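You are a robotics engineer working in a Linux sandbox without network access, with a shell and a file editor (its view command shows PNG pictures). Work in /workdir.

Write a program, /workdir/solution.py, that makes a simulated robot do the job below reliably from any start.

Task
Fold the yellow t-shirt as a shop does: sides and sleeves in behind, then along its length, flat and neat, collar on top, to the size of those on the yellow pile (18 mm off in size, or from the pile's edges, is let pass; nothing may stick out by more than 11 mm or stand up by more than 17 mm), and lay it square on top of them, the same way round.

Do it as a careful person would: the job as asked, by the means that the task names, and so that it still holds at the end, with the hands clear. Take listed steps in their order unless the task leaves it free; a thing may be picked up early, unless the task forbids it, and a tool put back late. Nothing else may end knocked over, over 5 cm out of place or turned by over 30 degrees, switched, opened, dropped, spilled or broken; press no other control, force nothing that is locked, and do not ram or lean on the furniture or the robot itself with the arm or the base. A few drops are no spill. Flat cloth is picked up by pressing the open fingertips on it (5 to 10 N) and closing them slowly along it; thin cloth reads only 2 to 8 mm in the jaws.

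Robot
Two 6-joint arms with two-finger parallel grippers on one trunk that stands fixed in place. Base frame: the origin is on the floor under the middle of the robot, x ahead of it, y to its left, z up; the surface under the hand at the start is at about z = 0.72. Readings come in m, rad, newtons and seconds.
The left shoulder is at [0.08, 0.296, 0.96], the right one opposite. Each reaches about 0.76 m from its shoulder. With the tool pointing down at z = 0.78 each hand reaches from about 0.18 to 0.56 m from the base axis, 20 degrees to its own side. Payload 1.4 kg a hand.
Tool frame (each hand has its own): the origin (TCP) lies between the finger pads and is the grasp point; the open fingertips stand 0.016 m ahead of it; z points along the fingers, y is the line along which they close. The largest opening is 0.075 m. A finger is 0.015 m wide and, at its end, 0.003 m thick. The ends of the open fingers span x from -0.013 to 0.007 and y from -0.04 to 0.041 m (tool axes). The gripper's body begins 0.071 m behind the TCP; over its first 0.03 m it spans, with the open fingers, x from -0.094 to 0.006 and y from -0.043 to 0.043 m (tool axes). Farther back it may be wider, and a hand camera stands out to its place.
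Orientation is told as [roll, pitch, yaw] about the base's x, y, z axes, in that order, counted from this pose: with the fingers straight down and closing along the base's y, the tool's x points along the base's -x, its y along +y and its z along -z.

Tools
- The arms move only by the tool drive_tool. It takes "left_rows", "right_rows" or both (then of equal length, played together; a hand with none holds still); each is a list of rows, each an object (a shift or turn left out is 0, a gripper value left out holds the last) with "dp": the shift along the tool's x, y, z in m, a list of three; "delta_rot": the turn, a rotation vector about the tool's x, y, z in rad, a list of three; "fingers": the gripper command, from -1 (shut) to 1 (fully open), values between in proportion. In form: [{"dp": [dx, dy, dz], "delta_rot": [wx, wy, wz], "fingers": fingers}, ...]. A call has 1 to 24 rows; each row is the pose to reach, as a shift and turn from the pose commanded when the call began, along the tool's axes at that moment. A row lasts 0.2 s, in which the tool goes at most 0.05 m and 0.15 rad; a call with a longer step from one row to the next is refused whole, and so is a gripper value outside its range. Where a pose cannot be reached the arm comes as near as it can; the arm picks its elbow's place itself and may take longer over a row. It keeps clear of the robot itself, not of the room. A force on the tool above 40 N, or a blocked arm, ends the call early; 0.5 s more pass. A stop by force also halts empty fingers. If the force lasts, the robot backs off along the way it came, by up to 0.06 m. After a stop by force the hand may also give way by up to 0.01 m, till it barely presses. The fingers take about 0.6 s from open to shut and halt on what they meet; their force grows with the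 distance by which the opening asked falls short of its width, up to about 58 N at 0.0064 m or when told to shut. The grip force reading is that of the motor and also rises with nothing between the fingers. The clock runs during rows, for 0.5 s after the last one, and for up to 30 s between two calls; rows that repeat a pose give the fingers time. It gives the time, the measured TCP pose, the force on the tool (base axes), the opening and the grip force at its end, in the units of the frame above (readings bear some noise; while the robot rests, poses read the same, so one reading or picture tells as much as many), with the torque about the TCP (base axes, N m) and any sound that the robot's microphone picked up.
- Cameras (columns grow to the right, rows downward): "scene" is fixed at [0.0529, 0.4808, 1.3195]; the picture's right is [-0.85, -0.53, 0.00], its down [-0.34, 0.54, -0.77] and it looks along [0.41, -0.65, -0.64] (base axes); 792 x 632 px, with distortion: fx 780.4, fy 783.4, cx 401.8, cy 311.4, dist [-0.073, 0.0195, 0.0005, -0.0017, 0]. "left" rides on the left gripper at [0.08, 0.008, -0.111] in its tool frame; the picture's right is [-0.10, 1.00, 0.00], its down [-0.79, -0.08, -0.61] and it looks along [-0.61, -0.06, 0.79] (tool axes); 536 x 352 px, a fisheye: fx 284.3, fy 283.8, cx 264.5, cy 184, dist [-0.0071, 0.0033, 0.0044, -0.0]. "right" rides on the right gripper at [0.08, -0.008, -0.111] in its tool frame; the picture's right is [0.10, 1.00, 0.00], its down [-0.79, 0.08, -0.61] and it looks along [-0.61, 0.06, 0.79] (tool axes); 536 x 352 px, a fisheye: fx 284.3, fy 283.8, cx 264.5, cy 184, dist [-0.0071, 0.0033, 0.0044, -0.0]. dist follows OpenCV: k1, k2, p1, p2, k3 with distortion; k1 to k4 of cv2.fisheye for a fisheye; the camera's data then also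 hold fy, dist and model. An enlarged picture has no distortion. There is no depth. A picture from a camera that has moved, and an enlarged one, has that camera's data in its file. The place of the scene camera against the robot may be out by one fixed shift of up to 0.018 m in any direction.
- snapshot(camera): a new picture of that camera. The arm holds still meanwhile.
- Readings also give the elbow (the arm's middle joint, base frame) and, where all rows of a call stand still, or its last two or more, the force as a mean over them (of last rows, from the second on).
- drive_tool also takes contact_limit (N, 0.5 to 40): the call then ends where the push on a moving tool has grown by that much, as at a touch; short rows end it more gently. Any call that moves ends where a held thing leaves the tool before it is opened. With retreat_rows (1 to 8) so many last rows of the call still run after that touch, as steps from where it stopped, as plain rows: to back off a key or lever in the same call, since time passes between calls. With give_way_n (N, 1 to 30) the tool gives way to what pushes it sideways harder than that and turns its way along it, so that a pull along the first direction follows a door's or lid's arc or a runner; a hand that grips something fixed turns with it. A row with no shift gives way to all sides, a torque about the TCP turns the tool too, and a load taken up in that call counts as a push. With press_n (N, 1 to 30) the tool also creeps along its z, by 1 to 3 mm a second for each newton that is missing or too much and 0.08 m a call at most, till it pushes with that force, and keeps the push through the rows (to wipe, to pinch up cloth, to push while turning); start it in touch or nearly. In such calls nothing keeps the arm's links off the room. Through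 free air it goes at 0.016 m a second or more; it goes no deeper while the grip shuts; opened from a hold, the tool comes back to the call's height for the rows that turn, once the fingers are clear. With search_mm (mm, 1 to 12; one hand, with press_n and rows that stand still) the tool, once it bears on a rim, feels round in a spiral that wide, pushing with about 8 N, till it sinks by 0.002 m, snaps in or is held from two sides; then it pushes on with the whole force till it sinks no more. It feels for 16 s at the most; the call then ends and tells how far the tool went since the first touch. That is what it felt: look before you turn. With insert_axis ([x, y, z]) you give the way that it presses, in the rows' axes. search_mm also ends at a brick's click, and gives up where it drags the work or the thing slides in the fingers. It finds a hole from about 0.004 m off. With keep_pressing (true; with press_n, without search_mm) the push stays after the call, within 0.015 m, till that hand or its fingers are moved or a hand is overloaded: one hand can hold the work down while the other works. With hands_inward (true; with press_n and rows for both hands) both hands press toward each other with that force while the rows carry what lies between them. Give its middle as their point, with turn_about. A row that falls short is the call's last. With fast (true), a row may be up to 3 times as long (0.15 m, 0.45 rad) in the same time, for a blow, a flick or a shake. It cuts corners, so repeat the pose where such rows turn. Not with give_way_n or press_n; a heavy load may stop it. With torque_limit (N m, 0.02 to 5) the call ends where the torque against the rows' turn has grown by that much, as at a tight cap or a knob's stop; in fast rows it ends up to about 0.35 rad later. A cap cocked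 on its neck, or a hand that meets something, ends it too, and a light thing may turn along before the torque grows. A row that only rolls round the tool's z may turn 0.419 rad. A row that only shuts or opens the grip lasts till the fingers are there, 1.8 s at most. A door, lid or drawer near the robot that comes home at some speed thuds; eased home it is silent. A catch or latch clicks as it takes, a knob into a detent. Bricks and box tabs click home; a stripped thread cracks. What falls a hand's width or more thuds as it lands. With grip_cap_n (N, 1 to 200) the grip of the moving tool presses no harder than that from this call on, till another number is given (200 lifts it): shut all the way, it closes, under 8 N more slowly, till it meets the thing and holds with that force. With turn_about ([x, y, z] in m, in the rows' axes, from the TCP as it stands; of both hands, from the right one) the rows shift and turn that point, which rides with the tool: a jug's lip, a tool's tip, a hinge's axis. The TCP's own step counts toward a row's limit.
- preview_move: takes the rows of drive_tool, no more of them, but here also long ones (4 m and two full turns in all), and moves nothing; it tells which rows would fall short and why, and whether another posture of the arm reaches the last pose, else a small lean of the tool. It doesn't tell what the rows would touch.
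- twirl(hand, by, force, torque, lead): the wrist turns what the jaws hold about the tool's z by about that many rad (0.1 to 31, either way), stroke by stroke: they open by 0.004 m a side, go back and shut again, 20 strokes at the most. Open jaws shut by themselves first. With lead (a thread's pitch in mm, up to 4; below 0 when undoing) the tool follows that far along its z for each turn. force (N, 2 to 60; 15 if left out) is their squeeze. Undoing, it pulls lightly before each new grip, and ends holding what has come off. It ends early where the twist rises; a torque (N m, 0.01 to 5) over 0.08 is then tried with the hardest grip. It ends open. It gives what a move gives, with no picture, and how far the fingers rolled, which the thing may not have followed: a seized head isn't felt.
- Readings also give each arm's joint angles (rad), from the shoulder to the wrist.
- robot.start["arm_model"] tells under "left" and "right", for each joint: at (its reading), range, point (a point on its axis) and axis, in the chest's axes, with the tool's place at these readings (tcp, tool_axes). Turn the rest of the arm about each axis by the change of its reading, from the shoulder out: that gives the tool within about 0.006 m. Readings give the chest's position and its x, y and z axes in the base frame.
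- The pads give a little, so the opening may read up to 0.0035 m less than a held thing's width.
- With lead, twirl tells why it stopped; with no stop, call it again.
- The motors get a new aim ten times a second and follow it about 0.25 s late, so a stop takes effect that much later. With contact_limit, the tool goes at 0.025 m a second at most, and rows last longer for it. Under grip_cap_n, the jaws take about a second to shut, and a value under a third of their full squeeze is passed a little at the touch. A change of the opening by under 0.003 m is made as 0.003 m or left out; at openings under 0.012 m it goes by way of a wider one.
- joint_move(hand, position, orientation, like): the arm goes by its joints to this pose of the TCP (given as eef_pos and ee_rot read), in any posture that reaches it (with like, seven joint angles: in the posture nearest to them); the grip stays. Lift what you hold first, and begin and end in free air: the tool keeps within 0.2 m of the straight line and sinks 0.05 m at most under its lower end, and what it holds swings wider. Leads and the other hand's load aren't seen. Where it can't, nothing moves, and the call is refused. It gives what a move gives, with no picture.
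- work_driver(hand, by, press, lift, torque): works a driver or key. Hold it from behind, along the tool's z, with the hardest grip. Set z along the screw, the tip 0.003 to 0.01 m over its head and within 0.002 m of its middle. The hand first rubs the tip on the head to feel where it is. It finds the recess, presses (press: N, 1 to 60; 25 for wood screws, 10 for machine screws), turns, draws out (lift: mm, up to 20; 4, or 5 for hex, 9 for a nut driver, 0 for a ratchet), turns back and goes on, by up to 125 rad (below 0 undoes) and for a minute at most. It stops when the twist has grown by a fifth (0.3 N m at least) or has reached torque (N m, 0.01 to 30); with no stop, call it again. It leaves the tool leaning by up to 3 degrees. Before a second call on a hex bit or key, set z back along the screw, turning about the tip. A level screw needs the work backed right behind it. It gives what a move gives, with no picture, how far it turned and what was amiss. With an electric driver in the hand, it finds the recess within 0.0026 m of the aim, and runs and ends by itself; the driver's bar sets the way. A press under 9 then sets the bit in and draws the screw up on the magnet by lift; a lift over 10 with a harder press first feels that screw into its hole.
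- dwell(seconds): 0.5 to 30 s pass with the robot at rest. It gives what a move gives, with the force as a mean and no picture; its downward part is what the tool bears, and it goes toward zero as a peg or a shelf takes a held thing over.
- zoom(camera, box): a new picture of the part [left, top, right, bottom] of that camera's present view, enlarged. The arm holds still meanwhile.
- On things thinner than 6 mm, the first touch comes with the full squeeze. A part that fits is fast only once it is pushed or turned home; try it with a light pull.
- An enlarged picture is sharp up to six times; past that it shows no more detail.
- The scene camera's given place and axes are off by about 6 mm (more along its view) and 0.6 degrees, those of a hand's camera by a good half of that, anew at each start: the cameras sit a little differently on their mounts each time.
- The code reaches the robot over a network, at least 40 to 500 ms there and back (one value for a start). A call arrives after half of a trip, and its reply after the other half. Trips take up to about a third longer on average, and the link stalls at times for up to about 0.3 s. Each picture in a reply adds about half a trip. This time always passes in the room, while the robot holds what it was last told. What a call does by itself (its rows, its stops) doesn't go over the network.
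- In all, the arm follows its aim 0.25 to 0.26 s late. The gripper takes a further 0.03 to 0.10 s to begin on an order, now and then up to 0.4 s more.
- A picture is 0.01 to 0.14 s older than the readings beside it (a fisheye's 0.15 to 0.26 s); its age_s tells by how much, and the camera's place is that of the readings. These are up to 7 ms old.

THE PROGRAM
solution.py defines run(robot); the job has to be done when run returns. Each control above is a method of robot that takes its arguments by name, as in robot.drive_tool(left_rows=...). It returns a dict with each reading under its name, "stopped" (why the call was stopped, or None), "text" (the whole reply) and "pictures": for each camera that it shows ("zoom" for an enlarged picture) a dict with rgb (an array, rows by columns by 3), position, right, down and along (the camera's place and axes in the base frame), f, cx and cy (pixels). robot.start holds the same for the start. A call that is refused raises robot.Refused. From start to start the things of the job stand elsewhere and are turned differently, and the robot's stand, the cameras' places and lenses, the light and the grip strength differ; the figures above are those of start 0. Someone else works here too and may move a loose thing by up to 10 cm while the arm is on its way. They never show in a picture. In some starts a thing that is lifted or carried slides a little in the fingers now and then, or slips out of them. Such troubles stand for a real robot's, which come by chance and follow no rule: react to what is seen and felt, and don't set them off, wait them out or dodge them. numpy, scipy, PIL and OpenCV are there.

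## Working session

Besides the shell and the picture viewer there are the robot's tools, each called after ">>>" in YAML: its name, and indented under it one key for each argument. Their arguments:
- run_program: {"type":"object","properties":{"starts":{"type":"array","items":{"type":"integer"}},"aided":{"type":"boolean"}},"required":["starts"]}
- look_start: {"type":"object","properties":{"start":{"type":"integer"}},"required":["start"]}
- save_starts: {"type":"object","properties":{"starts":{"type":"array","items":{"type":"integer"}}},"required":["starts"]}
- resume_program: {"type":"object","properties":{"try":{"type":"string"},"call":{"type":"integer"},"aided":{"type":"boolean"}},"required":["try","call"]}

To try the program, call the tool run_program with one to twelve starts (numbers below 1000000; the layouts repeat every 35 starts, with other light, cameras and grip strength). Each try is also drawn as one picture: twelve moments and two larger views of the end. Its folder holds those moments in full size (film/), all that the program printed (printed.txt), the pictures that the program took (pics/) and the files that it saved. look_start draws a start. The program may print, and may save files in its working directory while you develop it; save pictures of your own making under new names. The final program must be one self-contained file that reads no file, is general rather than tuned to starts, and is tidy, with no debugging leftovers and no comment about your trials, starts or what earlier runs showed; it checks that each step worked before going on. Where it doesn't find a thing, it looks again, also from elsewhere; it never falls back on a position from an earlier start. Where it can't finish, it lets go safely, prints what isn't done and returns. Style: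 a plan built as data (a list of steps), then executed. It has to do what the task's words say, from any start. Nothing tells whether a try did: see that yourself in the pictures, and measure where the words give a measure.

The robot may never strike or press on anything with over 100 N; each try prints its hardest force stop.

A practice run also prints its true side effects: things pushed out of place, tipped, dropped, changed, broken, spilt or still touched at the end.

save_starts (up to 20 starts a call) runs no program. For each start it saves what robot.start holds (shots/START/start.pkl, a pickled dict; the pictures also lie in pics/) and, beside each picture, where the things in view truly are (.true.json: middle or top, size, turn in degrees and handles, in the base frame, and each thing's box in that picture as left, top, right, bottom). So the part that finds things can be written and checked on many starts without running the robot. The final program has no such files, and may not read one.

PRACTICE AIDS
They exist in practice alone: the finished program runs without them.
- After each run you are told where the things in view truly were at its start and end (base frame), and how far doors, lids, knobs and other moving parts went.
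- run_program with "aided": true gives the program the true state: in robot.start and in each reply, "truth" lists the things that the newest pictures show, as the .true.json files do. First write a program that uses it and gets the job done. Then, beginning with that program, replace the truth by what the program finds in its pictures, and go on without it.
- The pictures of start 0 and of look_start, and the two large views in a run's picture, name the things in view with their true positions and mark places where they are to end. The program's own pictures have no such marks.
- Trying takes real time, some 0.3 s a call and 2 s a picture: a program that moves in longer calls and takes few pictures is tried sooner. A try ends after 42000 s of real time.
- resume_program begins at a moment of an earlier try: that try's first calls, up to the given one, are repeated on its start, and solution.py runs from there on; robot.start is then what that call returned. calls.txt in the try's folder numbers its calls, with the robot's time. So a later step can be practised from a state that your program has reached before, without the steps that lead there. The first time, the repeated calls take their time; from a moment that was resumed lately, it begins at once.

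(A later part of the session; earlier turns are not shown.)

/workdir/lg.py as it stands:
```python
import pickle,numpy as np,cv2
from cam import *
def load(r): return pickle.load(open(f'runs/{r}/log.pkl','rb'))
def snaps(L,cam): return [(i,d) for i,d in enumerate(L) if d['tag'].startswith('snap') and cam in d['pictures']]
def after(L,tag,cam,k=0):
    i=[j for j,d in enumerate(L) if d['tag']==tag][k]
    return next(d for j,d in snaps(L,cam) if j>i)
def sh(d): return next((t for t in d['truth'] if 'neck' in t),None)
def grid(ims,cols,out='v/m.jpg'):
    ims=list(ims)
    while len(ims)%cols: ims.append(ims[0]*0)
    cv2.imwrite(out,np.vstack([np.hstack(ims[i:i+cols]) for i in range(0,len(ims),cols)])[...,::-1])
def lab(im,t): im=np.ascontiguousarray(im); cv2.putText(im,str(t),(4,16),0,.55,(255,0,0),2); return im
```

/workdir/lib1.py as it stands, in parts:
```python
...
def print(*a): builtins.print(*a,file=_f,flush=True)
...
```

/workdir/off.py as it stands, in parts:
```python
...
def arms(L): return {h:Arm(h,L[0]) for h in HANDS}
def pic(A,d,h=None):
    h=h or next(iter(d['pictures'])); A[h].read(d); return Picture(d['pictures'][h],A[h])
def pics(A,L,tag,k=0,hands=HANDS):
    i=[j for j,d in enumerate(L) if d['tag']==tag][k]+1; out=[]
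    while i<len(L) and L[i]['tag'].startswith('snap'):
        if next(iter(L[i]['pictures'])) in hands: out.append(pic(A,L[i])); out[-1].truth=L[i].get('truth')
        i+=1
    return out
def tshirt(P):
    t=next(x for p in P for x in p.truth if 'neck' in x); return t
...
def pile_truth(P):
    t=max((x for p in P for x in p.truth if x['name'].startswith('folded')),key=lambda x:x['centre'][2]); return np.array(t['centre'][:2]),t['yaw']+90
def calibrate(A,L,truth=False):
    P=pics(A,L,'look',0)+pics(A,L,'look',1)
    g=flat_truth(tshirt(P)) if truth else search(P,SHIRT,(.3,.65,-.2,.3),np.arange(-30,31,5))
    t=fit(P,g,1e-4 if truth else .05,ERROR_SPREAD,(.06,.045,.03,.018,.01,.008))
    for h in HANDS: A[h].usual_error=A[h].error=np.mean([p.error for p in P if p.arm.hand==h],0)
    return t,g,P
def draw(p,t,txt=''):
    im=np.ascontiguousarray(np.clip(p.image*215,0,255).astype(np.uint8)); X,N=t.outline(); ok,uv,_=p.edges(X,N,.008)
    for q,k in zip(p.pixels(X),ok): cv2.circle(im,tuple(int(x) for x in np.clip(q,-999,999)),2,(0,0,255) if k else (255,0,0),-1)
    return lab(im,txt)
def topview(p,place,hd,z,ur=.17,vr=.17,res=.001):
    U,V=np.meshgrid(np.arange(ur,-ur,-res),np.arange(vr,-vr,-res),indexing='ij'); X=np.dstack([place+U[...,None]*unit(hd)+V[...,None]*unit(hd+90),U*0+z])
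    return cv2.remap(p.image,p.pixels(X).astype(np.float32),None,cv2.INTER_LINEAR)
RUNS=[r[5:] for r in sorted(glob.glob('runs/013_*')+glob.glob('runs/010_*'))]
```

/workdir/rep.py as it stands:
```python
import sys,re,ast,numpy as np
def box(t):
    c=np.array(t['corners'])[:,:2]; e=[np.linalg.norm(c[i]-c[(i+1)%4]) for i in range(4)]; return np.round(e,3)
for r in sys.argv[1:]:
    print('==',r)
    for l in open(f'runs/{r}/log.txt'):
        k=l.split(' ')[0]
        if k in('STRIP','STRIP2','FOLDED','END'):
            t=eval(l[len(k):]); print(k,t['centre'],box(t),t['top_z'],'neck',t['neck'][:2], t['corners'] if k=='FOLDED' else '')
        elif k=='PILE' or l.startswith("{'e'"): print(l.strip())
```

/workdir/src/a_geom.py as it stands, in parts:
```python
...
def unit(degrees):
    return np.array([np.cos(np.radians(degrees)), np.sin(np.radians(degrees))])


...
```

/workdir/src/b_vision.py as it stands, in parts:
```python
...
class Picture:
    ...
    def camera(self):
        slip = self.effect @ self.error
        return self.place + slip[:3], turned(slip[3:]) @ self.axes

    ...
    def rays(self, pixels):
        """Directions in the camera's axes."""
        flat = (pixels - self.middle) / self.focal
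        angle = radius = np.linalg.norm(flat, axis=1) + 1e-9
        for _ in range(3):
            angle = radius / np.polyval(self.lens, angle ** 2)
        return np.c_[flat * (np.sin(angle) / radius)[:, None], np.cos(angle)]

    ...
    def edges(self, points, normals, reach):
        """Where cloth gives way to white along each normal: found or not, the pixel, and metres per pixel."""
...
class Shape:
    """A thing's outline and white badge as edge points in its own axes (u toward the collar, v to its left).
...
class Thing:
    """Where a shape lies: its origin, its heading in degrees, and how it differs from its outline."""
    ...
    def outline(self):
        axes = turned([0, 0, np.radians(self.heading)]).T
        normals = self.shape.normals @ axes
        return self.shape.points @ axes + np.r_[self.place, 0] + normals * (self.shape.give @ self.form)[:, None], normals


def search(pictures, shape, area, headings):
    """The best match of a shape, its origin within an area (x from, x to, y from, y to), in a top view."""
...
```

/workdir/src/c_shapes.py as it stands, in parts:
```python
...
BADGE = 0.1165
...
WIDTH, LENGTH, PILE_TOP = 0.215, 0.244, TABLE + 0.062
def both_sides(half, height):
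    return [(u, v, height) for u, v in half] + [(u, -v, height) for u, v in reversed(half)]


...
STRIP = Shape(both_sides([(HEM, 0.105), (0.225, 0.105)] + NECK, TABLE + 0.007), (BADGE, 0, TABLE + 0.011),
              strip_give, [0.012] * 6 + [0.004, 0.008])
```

View /workdir/runs/013_start0/film.png

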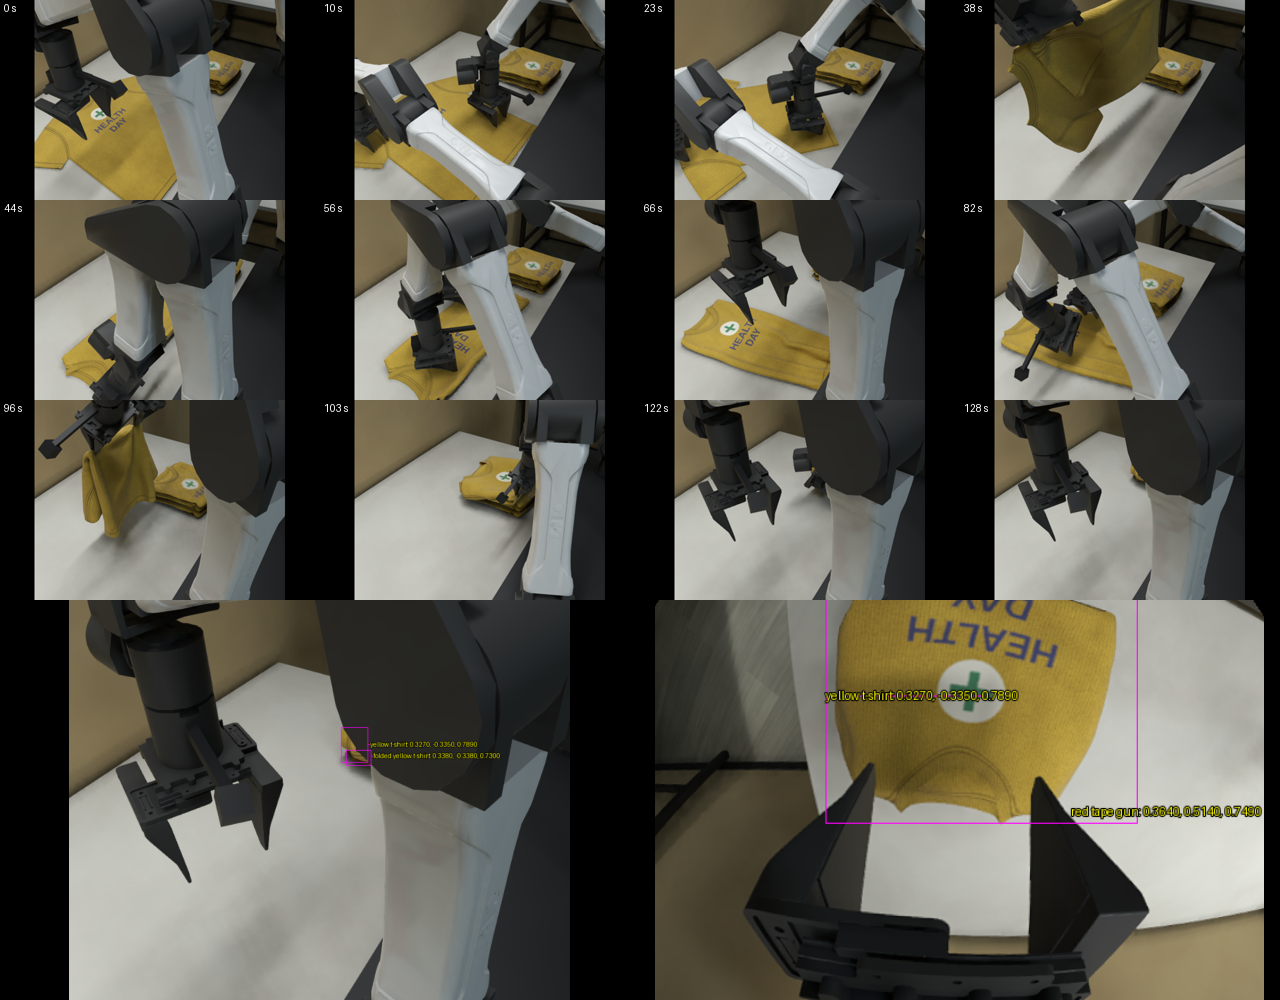

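```bash
cd /workdir; python3 rep.py 013_start{0,1,4,8,13,16,26,30,34} | cut -c1-260
```

```text
== 013_start0
{'e': -0.045, 'tv': 0.06, 'to': 0.04, 'tF': 4, 'dF': 8, 'x0': 0.37, 'sp': 0.15, 'op': 0.04, 'F': 5, 'ln': 15, 'h': 0.014}
PILE [([0.348, -0.345, 0.73], -5.0), ([0.354, -0.349, 0.751], -2.0), ([0.345, -0.345, 0.772], -3.0)]
STRIP [0.39, 0.067, 0.726] [0.468 0.211 0.454 0.21 ] 0.747 neck [0.404, 0.286] 
STRIP2 [0.446, 0.125, 0.727] [0.464 0.211 0.452 0.17 ] 0.75 neck [0.66, 0.161] 
PILE [([0.348, -0.345, 0.73], -5.0), ([0.354, -0.349, 0.751], -2.0), ([0.345, -0.345, 0.772], -3.0)]
PILE [([0.368, -0.19, 0.73], -4.0), ([0.374, -0.193, 0.751], -1.0), ([0.365, -0.19, 0.769], -2.0)]
PILE [([0.368, -0.19, 0.73], -4.0), ([0.374, -0.193, 0.751], -1.0), ([0.366, -0.19, 0.772], -2.0)]
FOLDED [0.359, -0.19, 0.789] [0.244 0.232 0.213 0.201] 0.812 neck [0.476, -0.19] [[0.439, -0.32, 0.764], [0.482, -0.08, 0.771], [0.25, -0.075, 0.797], [0.241, -0.288, 0.792]]
PILE [([0.368, -0.19, 0.73], -4.0), ([0.374, -0.193, 0.751], -1.0)]
PILE [([0.338, -0.338, 0.73], -8.0), ([0.342, -0.342, 0.751], -5.0)]
END [0.327, -0.335, 0.789] [0.243 0.23  0.214 0.204] 0.812 neck [0.444, -0.343] 
== 013_start1
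{'e': -0.045, 'tv': 0.085, 'to': 0.04, 'tF': 4, 'dF': 12, 'x0': 0.37, 'sp': 0.15, 'op': 0.06, 'F': 5, 'ln': 15, 'h': 0.014}
PILE [([0.442, -0.462, 0.73], -6.0), ([0.447, -0.466, 0.751], -4.0), ([0.438, -0.461, 0.772], -5.0)]
STRIP [0.388, 0.013, 0.726] [0.468 0.22  0.457 0.23 ] 0.739 neck [0.4, 0.234] 
STRIP2 [0.443, 0.128, 0.725] [0.463 0.217 0.456 0.221] 0.741 neck [0.662, 0.149] 
PILE [([0.442, -0.462, 0.73], -6.0), ([0.447, -0.466, 0.751], -4.0), ([0.438, -0.461, 0.772], -5.0)]
PILE [([0.408, -0.174, 0.73], -6.0), ([0.414, -0.177, 0.751], -3.0), ([0.405, -0.172, 0.769], -4.0)]
PILE [([0.408, -0.172, 0.73], -6.0), ([0.414, -0.176, 0.751], -3.0), ([0.405, -0.171, 0.772], -4.0)]
PILE [([0.408, -0.176, 0.73], -6.0), ([0.414, -0.179, 0.751], -3.0), ([0.405, -0.175, 0.769], -4.0)]
PILE [([0.408, -0.177, 0.73], -6.0), ([0.414, -0.181, 0.751], -3.0), ([0.405, -0.176, 0.772], -5.0)]
FOLDED [0.38, -0.168, 0.791] [0.234 0.227 0.228 0.216] 0.817 neck [0.498, -0.184] [[0.474, -0.294, 0.794], [0.51, -0.063, 0.772], [0.283, -0.051, 0.786], [0.259, -0.278, 0.792]]
PILE [([0.408, -0.177, 0.73], -6.0), ([0.414, -0.181, 0.751], -3.0), ([0.405, -0.176, 0.772], -5.0)]
PILE [([0.4, -0.452, 0.73], -14.0), ([0.397, -0.45, 0.772], -15.0)]
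END [0.374, -0.437, 0.791] [0.237 0.226 0.229 0.216] 0.817 neck [0.487, -0.475] 
== 013_start4
{'e': -0.045, 'tv': 0.085, 'to': 0.075, 'tF': 4, 'dF': 8, 'x0': 0.395, 'sp': 0.18, 'op': 0.06, 'F': 8, 'ln': 30, 'h': 0.014}
PILE [([0.313, -0.4, 0.73], -2.0), ([0.321, -0.404, 0.751], 1.0), ([0.31, -0.403, 0.772], 0.0)]
STRIP [0.39, 0.014, 0.725] [0.463 0.228 0.456 0.226] 0.742 neck [0.398, 0.233] 
STRIP2 [0.451, 0.123, 0.725] [0.453 0.224 0.456 0.224] 0.742 neck [0.665, 0.149] 
PILE [([0.313, -0.4, 0.73], -2.0), ([0.321, -0.404, 0.751], 1.0), ([0.31, -0.403, 0.772], 0.0)]
PILE [([0.388, -0.192, 0.73], -2.0), ([0.397, -0.195, 0.751], 1.0), ([0.386, -0.194, 0.769], 0.0)]
PILE [([0.389, -0.192, 0.73], -2.0), ([0.397, -0.195, 0.751], 1.0), ([0.386, -0.194, 0.772], 0.0)]
FOLDED [0.364, -0.189, 0.79] [0.226 0.25  0.214 0.22 ] 0.81 neck [0.482, -0.187] [[0.255, -0.295, 0.792], [0.481, -0.307, 0.787], [0.461, -0.058, 0.784], [0.248, -0.075, 0.789]]
PILE [([0.389, -0.192, 0.73], -2.0), ([0.397, -0.195, 0.751], 1.0), ([0.386, -0.194, 0.772], 0.0)]
PILE [([0.353, -0.397, 0.73], -4.0), ([0.348, -0.397, 0.772], -1.0)]
END [0.326, -0.391, 0.79] [0.227 0.25  0.211 0.22 ] 0.81 neck [0.445, -0.393] 
== 013_start8
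{'e': -0.045, 'tv': 0.085, 'to': 0.04, 'tF': 4, 'dF': 16, 'x0': 0.395, 'sp': 0.15, 'op': 0.04, 'F': 8, 'ln': 30, 'h': 0.014}
PILE [([0.358, -0.363, 0.73], 2.0), ([0.365, -0.366, 0.751], 4.0), ([0.352, -0.369, 0.772], 3.0)]
STRIP [0.389, 0.04, 0.726] [0.467 0.186 0.47  0.227] 0.747 neck [0.398, 0.26] 
STRIP2 [0.447, 0.126, 0.726] [0.473 0.179 0.467 0.225] 0.745 neck [0.667, 0.144] 
PILE [([0.358, -0.363, 0.73], 2.0), ([0.365, -0.366, 0.751], 4.0), ([0.352, -0.369, 0.772], 3.0)]
PILE [([0.386, -0.188, 0.73], 2.0), ([0.392, -0.191, 0.751], 5.0), ([0.379, -0.193, 0.769], 4.0)]
PILE [([0.386, -0.185, 0.73], 2.0), ([0.393, -0.188, 0.751], 4.0), ([0.38, -0.19, 0.772], 3.0)]
FOLDED [0.369, -0.192, 0.789] [0.234 0.245 0.229 0.228] 0.811 neck [0.487, -0.201] [[0.256, -0.315, 0.795], [0.49, -0.3, 0.78], [0.484, -0.055, 0.772], [0.257, -0.087, 0.791]]
PILE [([0.386, -0.185, 0.73], 2.0), ([0.393, -0.188, 0.751], 4.0)]
PILE [([0.352, -0.36, 0.73], -1.0), ([0.361, -0.363, 0.751], 2.0)]
END [0.336, -0.365, 0.789] [0.235 0.248 0.226 0.228] 0.811 neck [0.453, -0.377] 
== 013_start13
{'e': -0.045, 'tv': 0.06, 'to': 0.075, 'tF': 7, 'dF': 8, 'x0': 0.37, 'sp': 0.18, 'op': 0.06, 'F': 5, 'ln': 15, 'h': 0.022}
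PILE [([0.348, -0.504, 0.73], 13.0), ([0.355, -0.508, 0.751], 15.0), ([0.343, -0.514, 0.772], 14.0)]
STRIP [0.39, -0.01, 0.726] [0.442 0.218 0.451 0.218] 0.748 neck [0.404, 0.21] 
STRIP2 [0.439, 0.127, 0.726] [0.441 0.213 0.454 0.214] 0.746 neck [0.657, 0.147] 
PILE [([0.348, -0.504, 0.73], 13.0), ([0.355, -0.508, 0.751], 15.0), ([0.343, -0.514, 0.772], 14.0)]
PILE [([0.373, -0.159, 0.73], 13.0), ([0.379, -0.163, 0.751], 15.0), ([0.368, -0.168, 0.769], 14.0)]
PILE [([0.373, -0.158, 0.73], 13.0), ([0.38, -0.161, 0.751], 15.0), ([0.368, -0.167, 0.772], 14.0)]
PILE [([0.373, -0.173, 0.73], 12.0), ([0.38, -0.176, 0.751], 15.0), ([0.368, -0.182, 0.769], 14.0)]
PILE [([0.373, -0.174, 0.73], 12.0), ([0.38, -0.178, 0.751], 15.0), ([0.369, -0.184, 0.772], 14.0)]
FOLDED [0.342, -0.189, 0.789] [0.207 0.255 0.225 0.236] 0.814 neck [0.457, -0.155] [[0.261, -0.33, 0.792], [0.465, -0.297, 0.799], [0.43, -0.044, 0.787], [0.212, -0.099, 0.792]]
PILE [([0.373, -0.174, 0.73], 12.0), ([0.38, -0.178, 0.751], 15.0), ([0.368, -0.184, 0.772], 14.0)]
PILE [([0.377, -0.485, 0.73], 17.0), ([0.383, -0.5, 0.751], 20.0), ([0.372, -0.505, 0.772], 18.0)]
END [0.345, -0.513, 0.788] [0.207 0.261 0.225 0.235] 0.814 neck [0.458, -0.47] 
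== 013_start16
{'e': -0.045, 'tv': 0.085, 'to': 0.075, 'tF': 7, 'dF': 12, 'x0': 0.37, 'sp': 0.18, 'op': 0.04, 'F': 5, 'ln': 15, 'h': 0.022}
PILE [([0.36, -0.302, 0.73], 15.0), ([0.367, -0.307, 0.751], 17.0), ([0.355, -0.312, 0.772], 16.0)]
STRIP [0.391, 0.127, 0.726] [0.468 0.204 0.459 0.239] 0.742 neck [0.399, 0.349] 
STRIP2 [0.438, 0.126, 0.726] [0.457 0.197 0.459 0.234] 0.74 neck [0.656, 0.145] 
PILE [([0.36, -0.302, 0.73], 15.0), ([0.367, -0.307, 0.751], 17.0), ([0.355, -0.312, 0.772], 16.0)]
PILE [([0.364, -0.18, 0.73], 15.0), ([0.371, -0.185, 0.751], 18.0), ([0.359, -0.189, 0.769], 17.0)]
PILE [([0.364, -0.178, 0.73], 15.0), ([0.371, -0.183, 0.751], 17.0), ([0.36, -0.187, 0.772], 16.0)]
FOLDED [0.349, -0.195, 0.791] [0.218 0.231 0.229 0.234] 0.815 neck [0.464, -0.171] [[0.269, -0.337, 0.795], [0.479, -0.277, 0.766], [0.444, -0.049, 0.779], [0.223, -0.108, 0.799]]
PILE [([0.364, -0.178, 0.73], 15.0), ([0.371, -0.183, 0.751], 17.0), ([0.36, -0.187, 0.772], 16.0)]
PILE [([0.379, -0.281, 0.73], 10.0), ([0.385, -0.285, 0.751], 13.0), ([0.373, -0.291, 0.772], 13.0)]
END [0.361, -0.298, 0.791] [0.219 0.229 0.23  0.233] 0.815 neck [0.478, -0.28] 
PILE [([0.379, -0.284, 0.73], 11.0), ([0.385, -0.287, 0.751], 14.0), ([0.373, -0.293, 0.772], 13.0)]
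END [0.362, -0.3, 0.791] [0.219 0.229 0.23  0.232] 0.815 neck [0.478, -0.281] 
== 013_start26
{'e': -0.045, 'tv': 0.085, 'to': 0.04, 'tF': 7, 'dF': 8, 'x0': 0.395, 'sp': 0.15, 'op': 0.06, 'F': 8, 'ln': 30, 'h': 0.022}
PILE [([0.489, -0.337, 0.73], 2.0), ([0.496, -0.34, 0.751], 5.0), ([0.483, -0.343, 0.772], 4.0)]
STRIP [0.389, 0.059, 0.727] [0.491 0.172 0.454 0.213] 0.745 neck [0.408, 0.277] 
STRIP2 [0.452, 0.122, 0.727] [0.487 0.173 0.453 0.195] 0.743 neck [0.668, 0.162] 
PILE [([0.489, -0.337, 0.73], 2.0), ([0.496, -0.34, 0.751], 5.0), ([0.483, -0.343, 0.772], 4.0)]
PILE [([0.412, -0.186, 0.73], 5.0), ([0.418, -0.188, 0.751], 7.0), ([0.405, -0.193, 0.769], 6.0)]
PILE [([0.412, -0.186, 0.73], 5.0), ([0.418, -0.188, 0.751], 7.0), ([0.405, -0.193, 0.772], 6.0)]
FOLDED [0.396, -0.188, 0.79] [0.225 0.246 0.227 0.207] 0.823 neck [0.515, -0.183] [[0.283, -0.295, 0.794], [0.508, -0.304, 0.767], [0.508, -0.058, 0.769], [0.283, -0.088, 0.788]]
PILE [([0.411, -0.186, 0.73], 5.0), ([0.417, -0.189, 0.751], 7.0)]
PILE [([0.429, -0.322, 0.73], -13.0)]
END [0.42, -0.332, 0.79] [0.246 0.226 0.207 0.225] 0.823 neck [0.535, -0.365] 
== 013_start30
{'e': -0.045, 'tv': 0.06, 'to': 0.075, 'tF': 7, 'dF': 12, 'x0': 0.395, 'sp': 0.18, 'op': 0.04, 'F': 8, 'ln': 30, 'h': 0.022}
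PILE [([0.4, -0.447, 0.73], -17.0), ([0.404, -0.456, 0.751], -15.0), ([0.396, -0.445, 0.772], -16.0)]
STRIP [0.394, 0.015, 0.726] [0.466 0.213 0.446 0.224] 0.749 neck [0.402, 0.235] 
STRIP2 [0.443, 0.125, 0.726] [0.463 0.209 0.445 0.219] 0.751 neck [0.662, 0.134] 
PILE [([0.4, -0.447, 0.73], -17.0), ([0.404, -0.456, 0.751], -15.0), ([0.396, -0.445, 0.772], -16.0)]
PILE [([0.393, -0.176, 0.73], -17.0), ([0.397, -0.184, 0.751], -14.0), ([0.389, -0.173, 0.769], -16.0)]
PILE [([0.393, -0.175, 0.73], -17.0), ([0.397, -0.184, 0.751], -14.0), ([0.389, -0.173, 0.772], -16.0)]
PILE [([0.393, -0.178, 0.73], -17.0), ([0.398, -0.187, 0.751], -15.0), ([0.389, -0.176, 0.769], -16.0)]
PILE [([0.393, -0.18, 0.73], -17.0), ([0.398, -0.189, 0.751], -14.0), ([0.39, -0.179, 0.772], -16.0)]
FOLDED [0.369, -0.172, 0.792] [0.248 0.213 0.243 0.201] 0.819 neck [0.49, -0.198] [[0.432, -0.315, 0.806], [0.512, -0.08, 0.767], [0.305, -0.028, 0.796], [0.238, -0.262, 0.796]]
PILE [([0.393, -0.18, 0.73], -17.0), ([0.398, -0.189, 0.751], -14.0), ([0.39, -0.179, 0.772], -16.0)]
PILE [([0.351, -0.415, 0.73], -29.0), ([0.355, -0.424, 0.751], -27.0), ([0.348, -0.422, 0.772], -29.0)]
END [0.33, -0.411, 0.792] [0.248 0.214 0.243 0.201] 0.819 neck [0.441, -0.465] 
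== 013_start34
{'e': -0.045, 'tv': 0.085, 'to': 0.075, 'tF': 7, 'dF': 16, 'x0': 0.395, 'sp': 0.18, 'op': 0.06, 'F': 8, 'ln': 30, 'h': 0.022}
PILE [([0.319, -0.336, 0.73], -8.0), ([0.324, -0.34, 0.751], -5.0), ([0.316, -0.333, 0.772], -6.0)]
STRIP [0.397, 0.083, 0.726] [0.466 0.23  0.456 0.224] 0.742 neck [0.416, 0.3] 
STRIP2 [0.448, 0.126, 0.726] [0.464 0.231 0.448 0.22 ] 0.741 neck [0.664, 0.146] 
PILE [([0.319, -0.336, 0.73], -8.0), ([0.324, -0.34, 0.751], -5.0), ([0.316, -0.333, 0.772], -6.0)]
PILE [([0.381, -0.191, 0.73], -8.0), ([0.387, -0.195, 0.751], -5.0), ([0.378, -0.188, 0.769], -6.0)]
PILE [([0.383, -0.19, 0.73], -8.0), ([0.389, -0.194, 0.751], -5.0), ([0.38, -0.186, 0.772], -6.0)]
FOLDED [0.351, -0.19, 0.789] [0.268 0.22  0.212 0.209] 0.812 neck [0.468, -0.203] [[0.43, -0.339, 0.779], [0.469, -0.074, 0.783], [0.249, -0.069, 0.8], [0.23, -0.28, 0.791]]
PILE [([0.383, -0.19, 0.73], -8.0), ([0.389, -0.194, 0.751], -5.0), ([0.38, -0.186, 0.772], -6.0)]
PILE [([0.337, -0.326, 0.73], -7.0), ([0.342, -0.329, 0.751], -4.0), ([0.333, -0.323, 0.772], -5.0)]
END [0.303, -0.328, 0.789] [0.266 0.218 0.213 0.209] 0.812 neck [0.421, -0.338] 
```

```bash
cd /workdir; cat > t3.py <<'E'
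from off import *
ims=[]
for r in [r for r in RUNS if r.startswith('013')]:
    L=load(r); A=arms(L)
    if not any(d['tag']=='drag' for d in L): continue
    calibrate(A,L,True)
    for tag,k in (('pile',0),):
        P=pics(A,L,tag,k); c,h=pile_truth(P); v=topview(P[0],c,h,.782,.16,.16,.001)
        im=np.ascontiguousarray(np.clip(v*215,0,255).astype(np.uint8)); cv2.rectangle(im,(160-107,160-122),(160+107,160+122),(0,0,255),1); cv2.circle(im,(160,160),2,(255,0,0),-1)
        ims.append(lab(im,r))
grid(ims,5)
E
python3 t3.py
```

```text
(no output)
```

View /workdir/v/m.jpg

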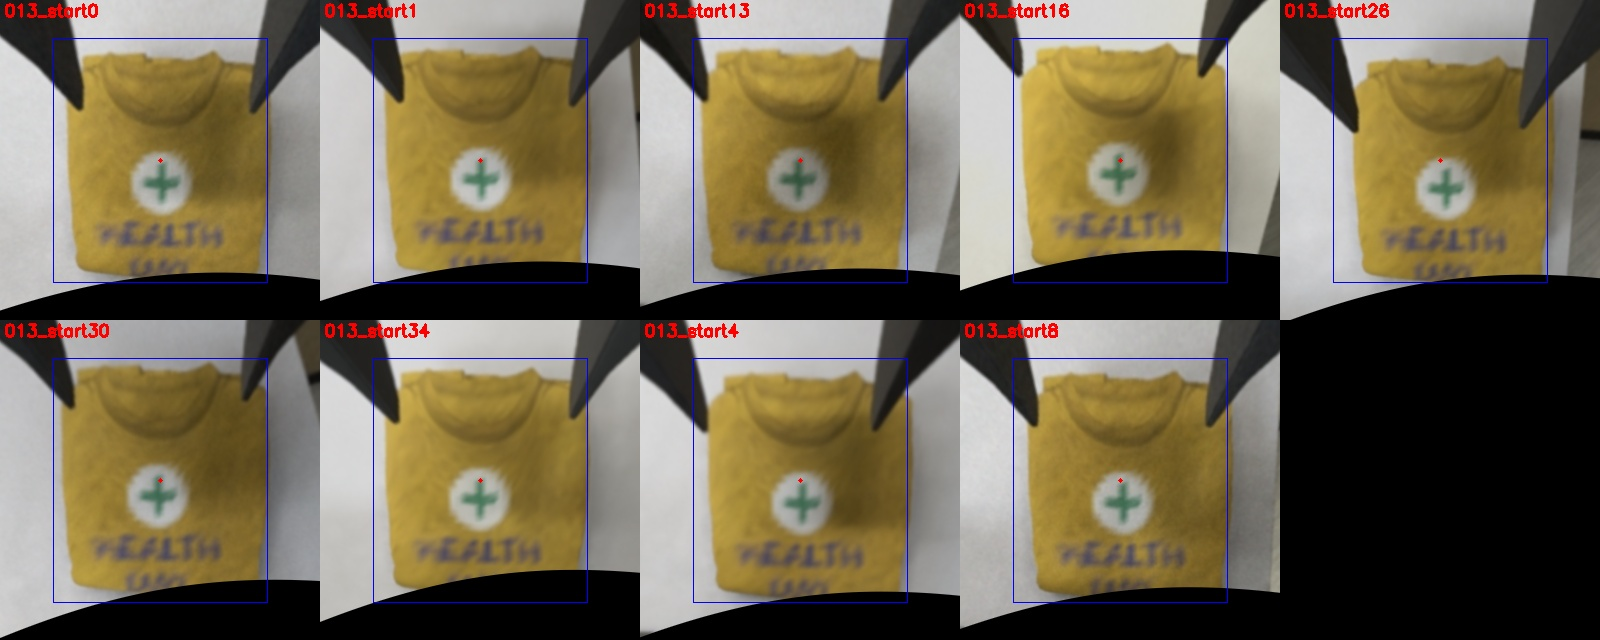

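```bash
cd /workdir; cat > t4.py <<'E'
from off import *
np.set_printoptions(precision=1,suppress=True,linewidth=200)
Z=.775
C=[(-.108,.086),(-.02,.095),(.08,.097),(.108,.078),(.108,-.04),(.095,-.105),(.06,-.112),(-.04,-.111),(-.115,-.103)]
badge=np.array([-.018,0,.778]); 
data=[]
for r in RUNS:
    L=load(r); A=arms(L)
    if sum(d['tag']=='look' for d in L)<3: continue
    calibrate(A,L,True); ps=pics(A,L,'look',0,['right'])
    if any(d['tag']=='drag' for d in L):
        ps+=pics(A,L,'pile',0)+pics(A,L,'carry',0)+pics(A,L,'strip2',0,['right'])
        n=[j for j,d in enumerate(L) if d['tag']=='a3'][0]; ps.append(pic(A,L[n-1])); ps[-1].truth=L[n-1]['truth']
    for p in ps:
        try: c,h=pile_truth([p])
        except ValueError: continue
        if max(x['centre'][2] for x in p.truth if x['name'].startswith('folded'))<.765: continue
        data.append((r,p,c,h))
print(len(data))
off=None
for it in range(3):
    S=Shape([(u,v,Z) for u,v in C],badge,tall=True)
    if off is None: off=np.zeros(len(S.points))
    S.points=S.points+S.normals*off[:,None]*~S.on_badge[:,None]
    n=len(S.points); NP=n+5; N=np.zeros((NP,NP)); b=np.zeros(NP); cnt=np.zeros(n); ims=[]
    for r,p,c,h in data:
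        t=fit([p],Thing(S,c,h),1e-4,PLAY*1.5,(.03,.018,.01)); X,Nn=t.outline(); ok,uv,gr=p.edges(X,Nn,.012); place,axes=p.camera()
        ok&=S.on_badge|(((place-X)*Nn).sum(1)<.005)
        if ok.sum()<15: continue
        way=p.rays(uv[ok])@axes.T; pt,nr=X[ok],Nn[ok]; way*=((pt[:,2]-place[2])/way[:,2])[:,None]; miss=((place+way-pt)*nr).sum(1)
        slide=np.c_[nr[:,:2],-(nr*way).sum(1)/way[:,2]]; Je=np.c_[slide,np.cross(way,slide)]@p.effect; Jt=np.zeros((ok.sum(),NP)); ob=S.on_badge[ok]
        Jt[np.arange(ok.sum()),np.where(ok)[0]]=-1.*~ob; Jt[:,n]=-slide[:,2]*~ob; Jt[:,n+1:n+3]=-S.normals[ok,:2]*ob[:,None]; Jt[:,n+3]=-slide[:,2]*ob; Jt[:,n+4]=1.*ob
        w=1/(gr[ok]**2+.002**2)/(1+(miss/.004)**2); pr=1/(PLAY**2*3.25); e0=p.error-p.arm.usual_error
        Nee=(Je.T*w)@Je+np.diag(pr); Net=(Je.T*w)@Jt; be=(Je.T*w)@miss+pr*e0
        N+=(Jt.T*w)@Jt-Net.T@np.linalg.solve(Nee,Net); b+=(Jt.T*w)@miss-Net.T@np.linalg.solve(Nee,be); cnt+=ok
        if r.endswith('13_start1') or r.endswith('13_start30'): ims.append(draw(p,t,r))
    x=-np.linalg.solve(N+np.eye(NP)/.01**2,b); off=off+x[:n]; Z+=x[n]; badge=badge+x[n+1:n+4]; print(Z,badge*1e3,x[n+4]*1e3)
P=S.points+S.normals*x[:n,None]
print(np.c_[P[:,:2]*1e3,cnt][~S.on_badge].round().astype(int).tolist()); grid(ims,3)
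E
python3 t4.py
```

```text
67
0.7726078452509209 [-15.7   2.6 776.3] 1.0603492308537759
0.7697503321920415 [-14.6   3.  774.3] 1.121229827875001
0.7684241533511332 [-14.    3.1 773.3] 1.1478140805266128
[[-102, 91, 39], [-90, 93, 41], [-77, 95, 41], [-65, 97, 41], [-52, 98, 41], [-39, 98, 41], [-26, 100, 41], [-14, 101, 41], [-2, 102, 42], [11, 102, 42], [24, 103, 42], [36, 103, 41], [49, 103, 40], [61, 103, 38], [74, 103, 32], [91, 102, 35], [108, 89, 47], [122, 72, 54], [124, 59, 53], [124, 46, 56], [124, 32, 55], [121, 19, 53], [120, 6, 53], [120, -7, 51], [119, -21, 50], [121, -34, 47], [125, -50, 48], [117, -62, 49], [115, -75, 48], [113, -89, 35], [102, -100, 28], [90, -111, 38], [66, -112, 49], [54, -112, 52], [41, -112, 52], [29, -112, 53], [16, -112, 51], [4, -112, 50], [-9, -111, 49], [-21, -111, 49], [-34, -109, 49], [-46, -108, 49], [-58, -107, 47], [-71, -104, 47], [-83, -102, 45], [-96, -102, 39], [-109, -99, 16], [-110, -97, 13], [-112, -84, 13], [-112, -72, 13], [-113, -59, 13], [-114, -46, 12], [-114, -34, 11], [-112, -21, 0], [-115, -8, 2], [-111, 4, 0], [-111, 17, 0], [-110, 29, 0], [-110, 42, 20], [-109, 55, 21], [-108, 67, 23], [-106, 80, 28]]
```

View /workdir/v/m.jpg

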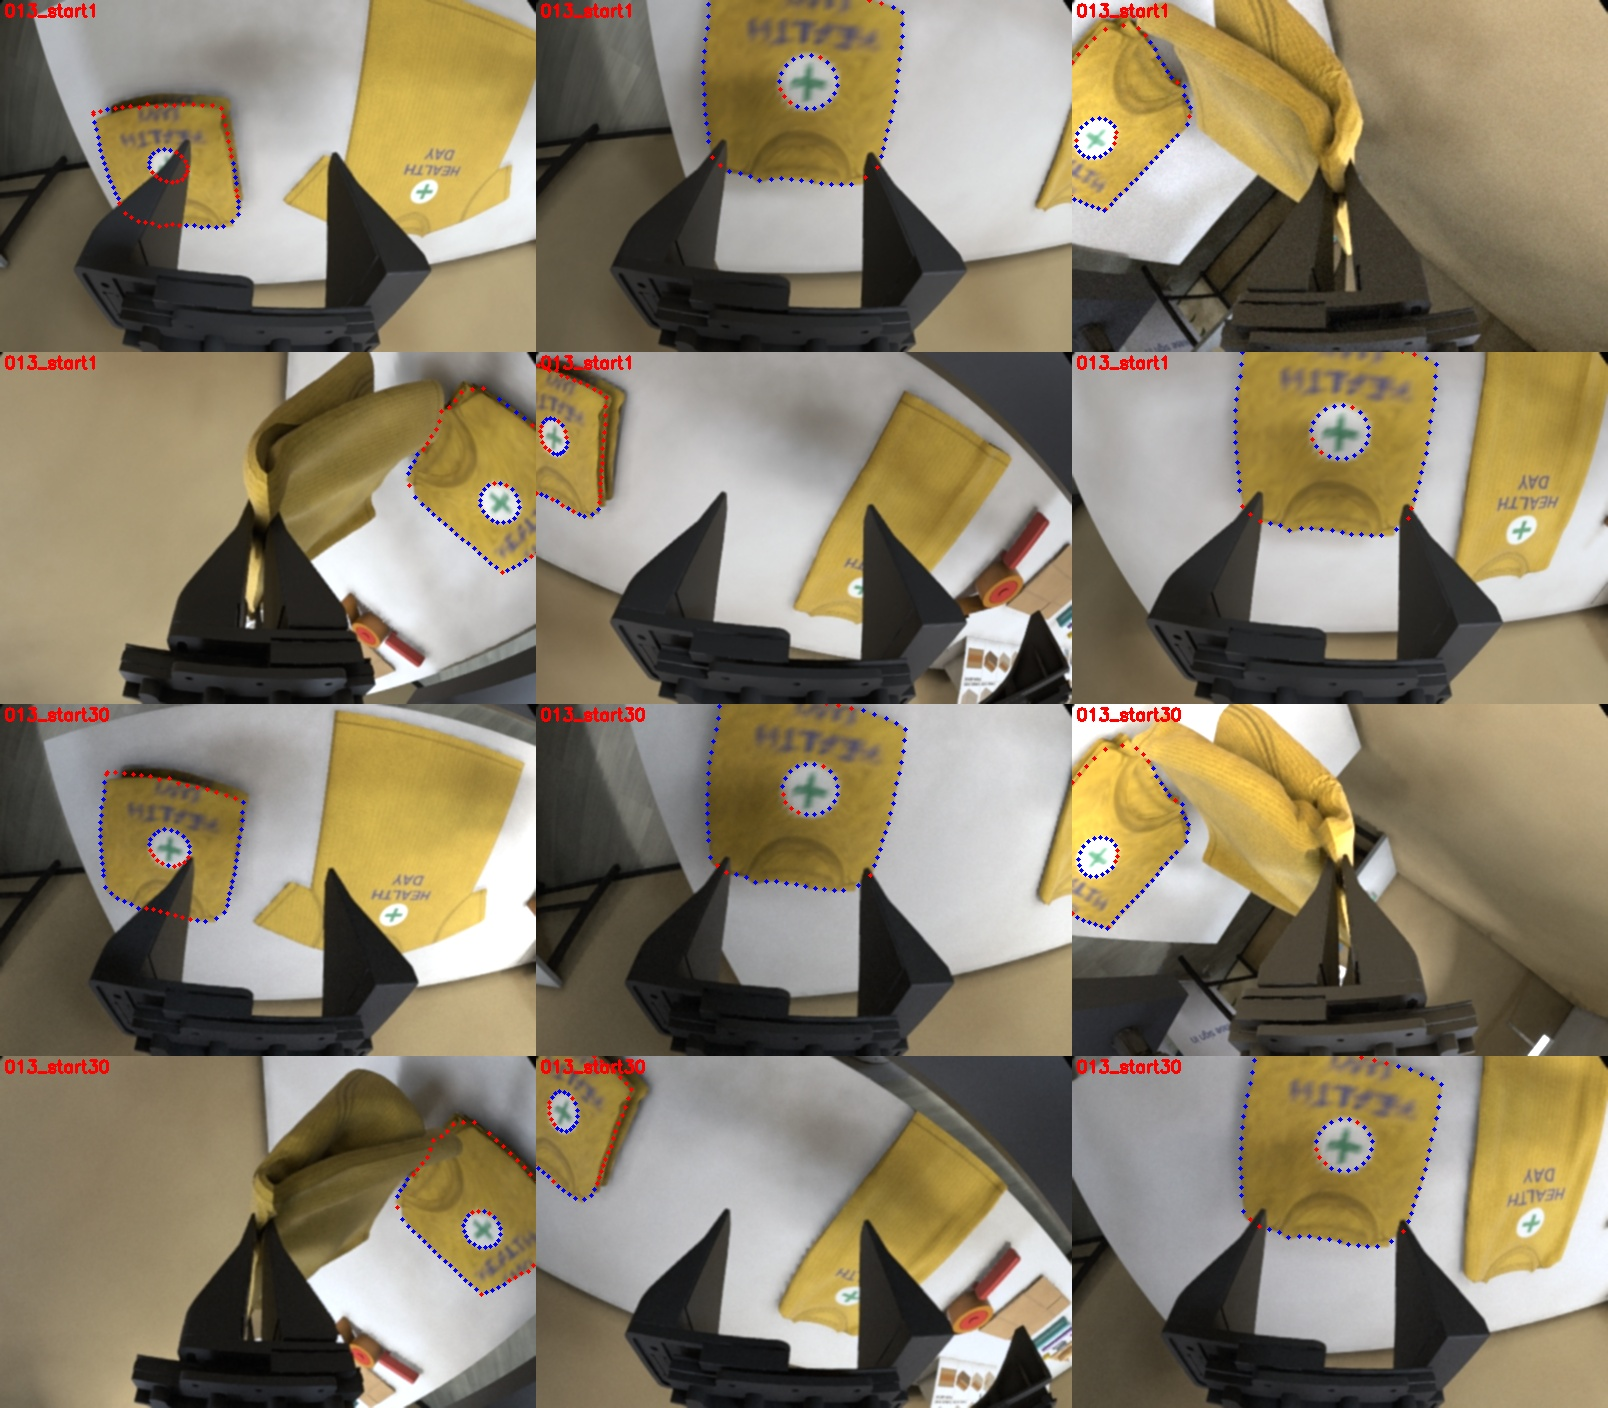

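```bash
cd /workdir; cat >> src/c_shapes.py <<'E'
PILE = Shape([(u, v, TABLE + 0.048) for u, v in [
    (-0.106, 0.090), (-0.052, 0.098), (0.024, 0.103), (0.090, 0.103), (0.123, 0.072), (0.120, -0.050), (0.113, -0.090),
    (0.090, -0.112), (0.0, -0.112), (-0.050, -0.108), (-0.110, -0.099), (-0.114, -0.040), (-0.110, 0.045)]],
    (-0.014, 0.003, TABLE + 0.053), tall=True)
FOLDED = Shape(both_sides([(-0.122, 0.108), (0.105, 0.108), (0.122, 0.075)], PILE_TOP + 0.008),
               (BADGE - 0.122, 0, PILE_TOP + 0.016), folded_give, [0.01] * 4 + [0.006] * 4, tall=True)
E
cat > t5.py <<'E'
from off import *
ims=[];ims2=[]
for r in [r for r in RUNS if r.startswith('013')]:
    L=load(r); A=arms(L)
    if not any(d['tag']=='drag' for d in L): continue
    calibrate(A,L)
    for tag,area,hs,out in (('strip',(.3,.5,-.15,.25),np.arange(70,106,5),ims),('strip2',(.35,.55,0,.25),np.arange(-15,21,5),ims2)):
        P=pics(A,L,tag); t0=time.time(); g=search(P,STRIP,area,hs); t=fit(P,g); T=tshirt(P); dt=time.time()-t0
        nk=np.array(T['neck'][:2])-t.place
        print(r,tag,t.place*1e3,round(t.heading,1),'form',t.form*1e3,t.edge_count,round(t.agreement,2),'neck',np.array([nk@unit(t.heading),nk@unit(t.heading+90)])*1e3,round(dt,2))
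        for p in P[::-1][:1] if tag=='strip' else P[:1]:
            v=topview(p,t.place,t.heading,.727,.28,.14,.0016); im=np.ascontiguousarray(np.clip(v*215,0,255).astype(np.uint8))
            X=STRIP.points+STRIP.normals*(STRIP.give@t.form)[:,None]
            for x in X: cv2.circle(im,(int((.14-x[1])/.0016),int((.28-x[0])/.0016)),1,(0,0,255),-1)
            out.append(lab(im,r[9:]))
grid(ims+ims2,9)
E
python3 t5.py
```

```text
013_start0 strip [387.5  49.7] 87.2 form [  6.5   7.9   6.6 -11.7   5.3  10.6  -2.6  -0.3] 213 0.99 neck [236.9  -5.1] 0.05
013_start0 strip2 [426.3 125.5] 8.9 form [-19.5   8.    8.7 -18.8  10.7   3.9  -5.2   4.2] 160 0.94 neck [236.4  -1.2] 0.05
013_start1 strip [388.8  -4.8] 88.2 form [16.1  9.2  7.5 -3.5  9.8 12.2 -3.4 -2.7] 205 1.0 neck [239.   -3.6] 0.05
013_start1 strip2 [429.6 121. ] 5.2 form [ 4.  10.3  5.3  9.6 17.9  6.3 -2.7 -0.8] 166 0.95 neck [234.    6.6] 0.05
013_start13 strip [392.9 -30.4] 87.2 form [10.8 15.5  6.3 -2.4 18.2 17.4 -5.4  1.7] 199 0.99 neck [240.6   0.8] 0.05
013_start13 strip2 [426.3 131.4] 5.1 form [ 3.1 14.8  4.3 -0.7 24.  13.  -6.8  2.6] 146 0.97 neck [231.2  -5. ] 0.05
013_start16 strip [392.9 118.2] 90.9 form [20.7  9.  -4.9  6.1 11.  10.4 -2.1 -1. ] 191 1.0 neck [230.7  -9.5] 0.05
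013_start16 strip2 [418.1 134.9] 9.8 form [11.1  4.6 -2.7 16.3  5.6 11.3 -9.9 -2.3] 153 0.94 neck [236.1 -30.4] 0.04
013_start26 strip [378.1  41.2] 86.3 form [-8.8  4.9 11.1  8.   6.2 -3.4 -6.6  0.9] 192 0.98 neck [237.3 -14.5] 0.04
013_start26 strip2 [410.4 106.2] 12.6 form [ -6.5   5.1   8.5 -11.9   3.4 -10.8 -13.    0.7] 165 0.9 neck [263.5  -1.9] 0.04
013_start30 strip [394.4  -5.1] 87.5 form [ 4.4 10.1  3.7 -0.5 19.8 24.7 -3.3 -2. ] 171 0.99 neck [240.2   2.9] 0.04
013_start30 strip2 [429.1 129.2] 2.0 form [-0.2 12.  -0.6  1.9 22.5 17.9 -3.5 -0.6] 131 0.9 neck [233.   -3.3] 0.04
013_start34 strip [402.2  63.2] 85.7 form [18.3 14.6 19.  -8.8  6.3 14.1 -4.8 -1.6] 184 1.0 neck [237.2   3.8] 0.05
013_start34 strip2 [424.7 115.3] 4.1 form [14.1 15.9 30.6 10.4 10.1  8.6 -5.2 -1. ] 100 0.7 neck [240.9  13.4] 0.05
013_start4 strip [383.2  -3.5] 86.6 form [ 5.6  7.4  3.1  7.3 19.7 27.  -3.8 -2.5] 206 1.0 neck [236.9  -0.8] 0.05
013_start4 strip2 [434.8 127.3] 5.3 form [ 0.5 10.3 -2.2 13.  21.3 22.6 -5.7  1.1] 143 0.97 neck [231.2   0.4] 0.05
013_start8 strip [386.6  28.7] 88.5 form [ 5.5  9.8 -2.2  1.7 13.1 17.2 -3.6 -1.5] 196 0.99 neck [231.5  -5.2] 0.05
013_start8 strip2 [433.3 123.8] 5.1 form [ 8.4 11.6  7.7  8.  18.5  7.8 -2.9 -2.3] 157 0.95 neck [234.5  -0.8] 0.05
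```

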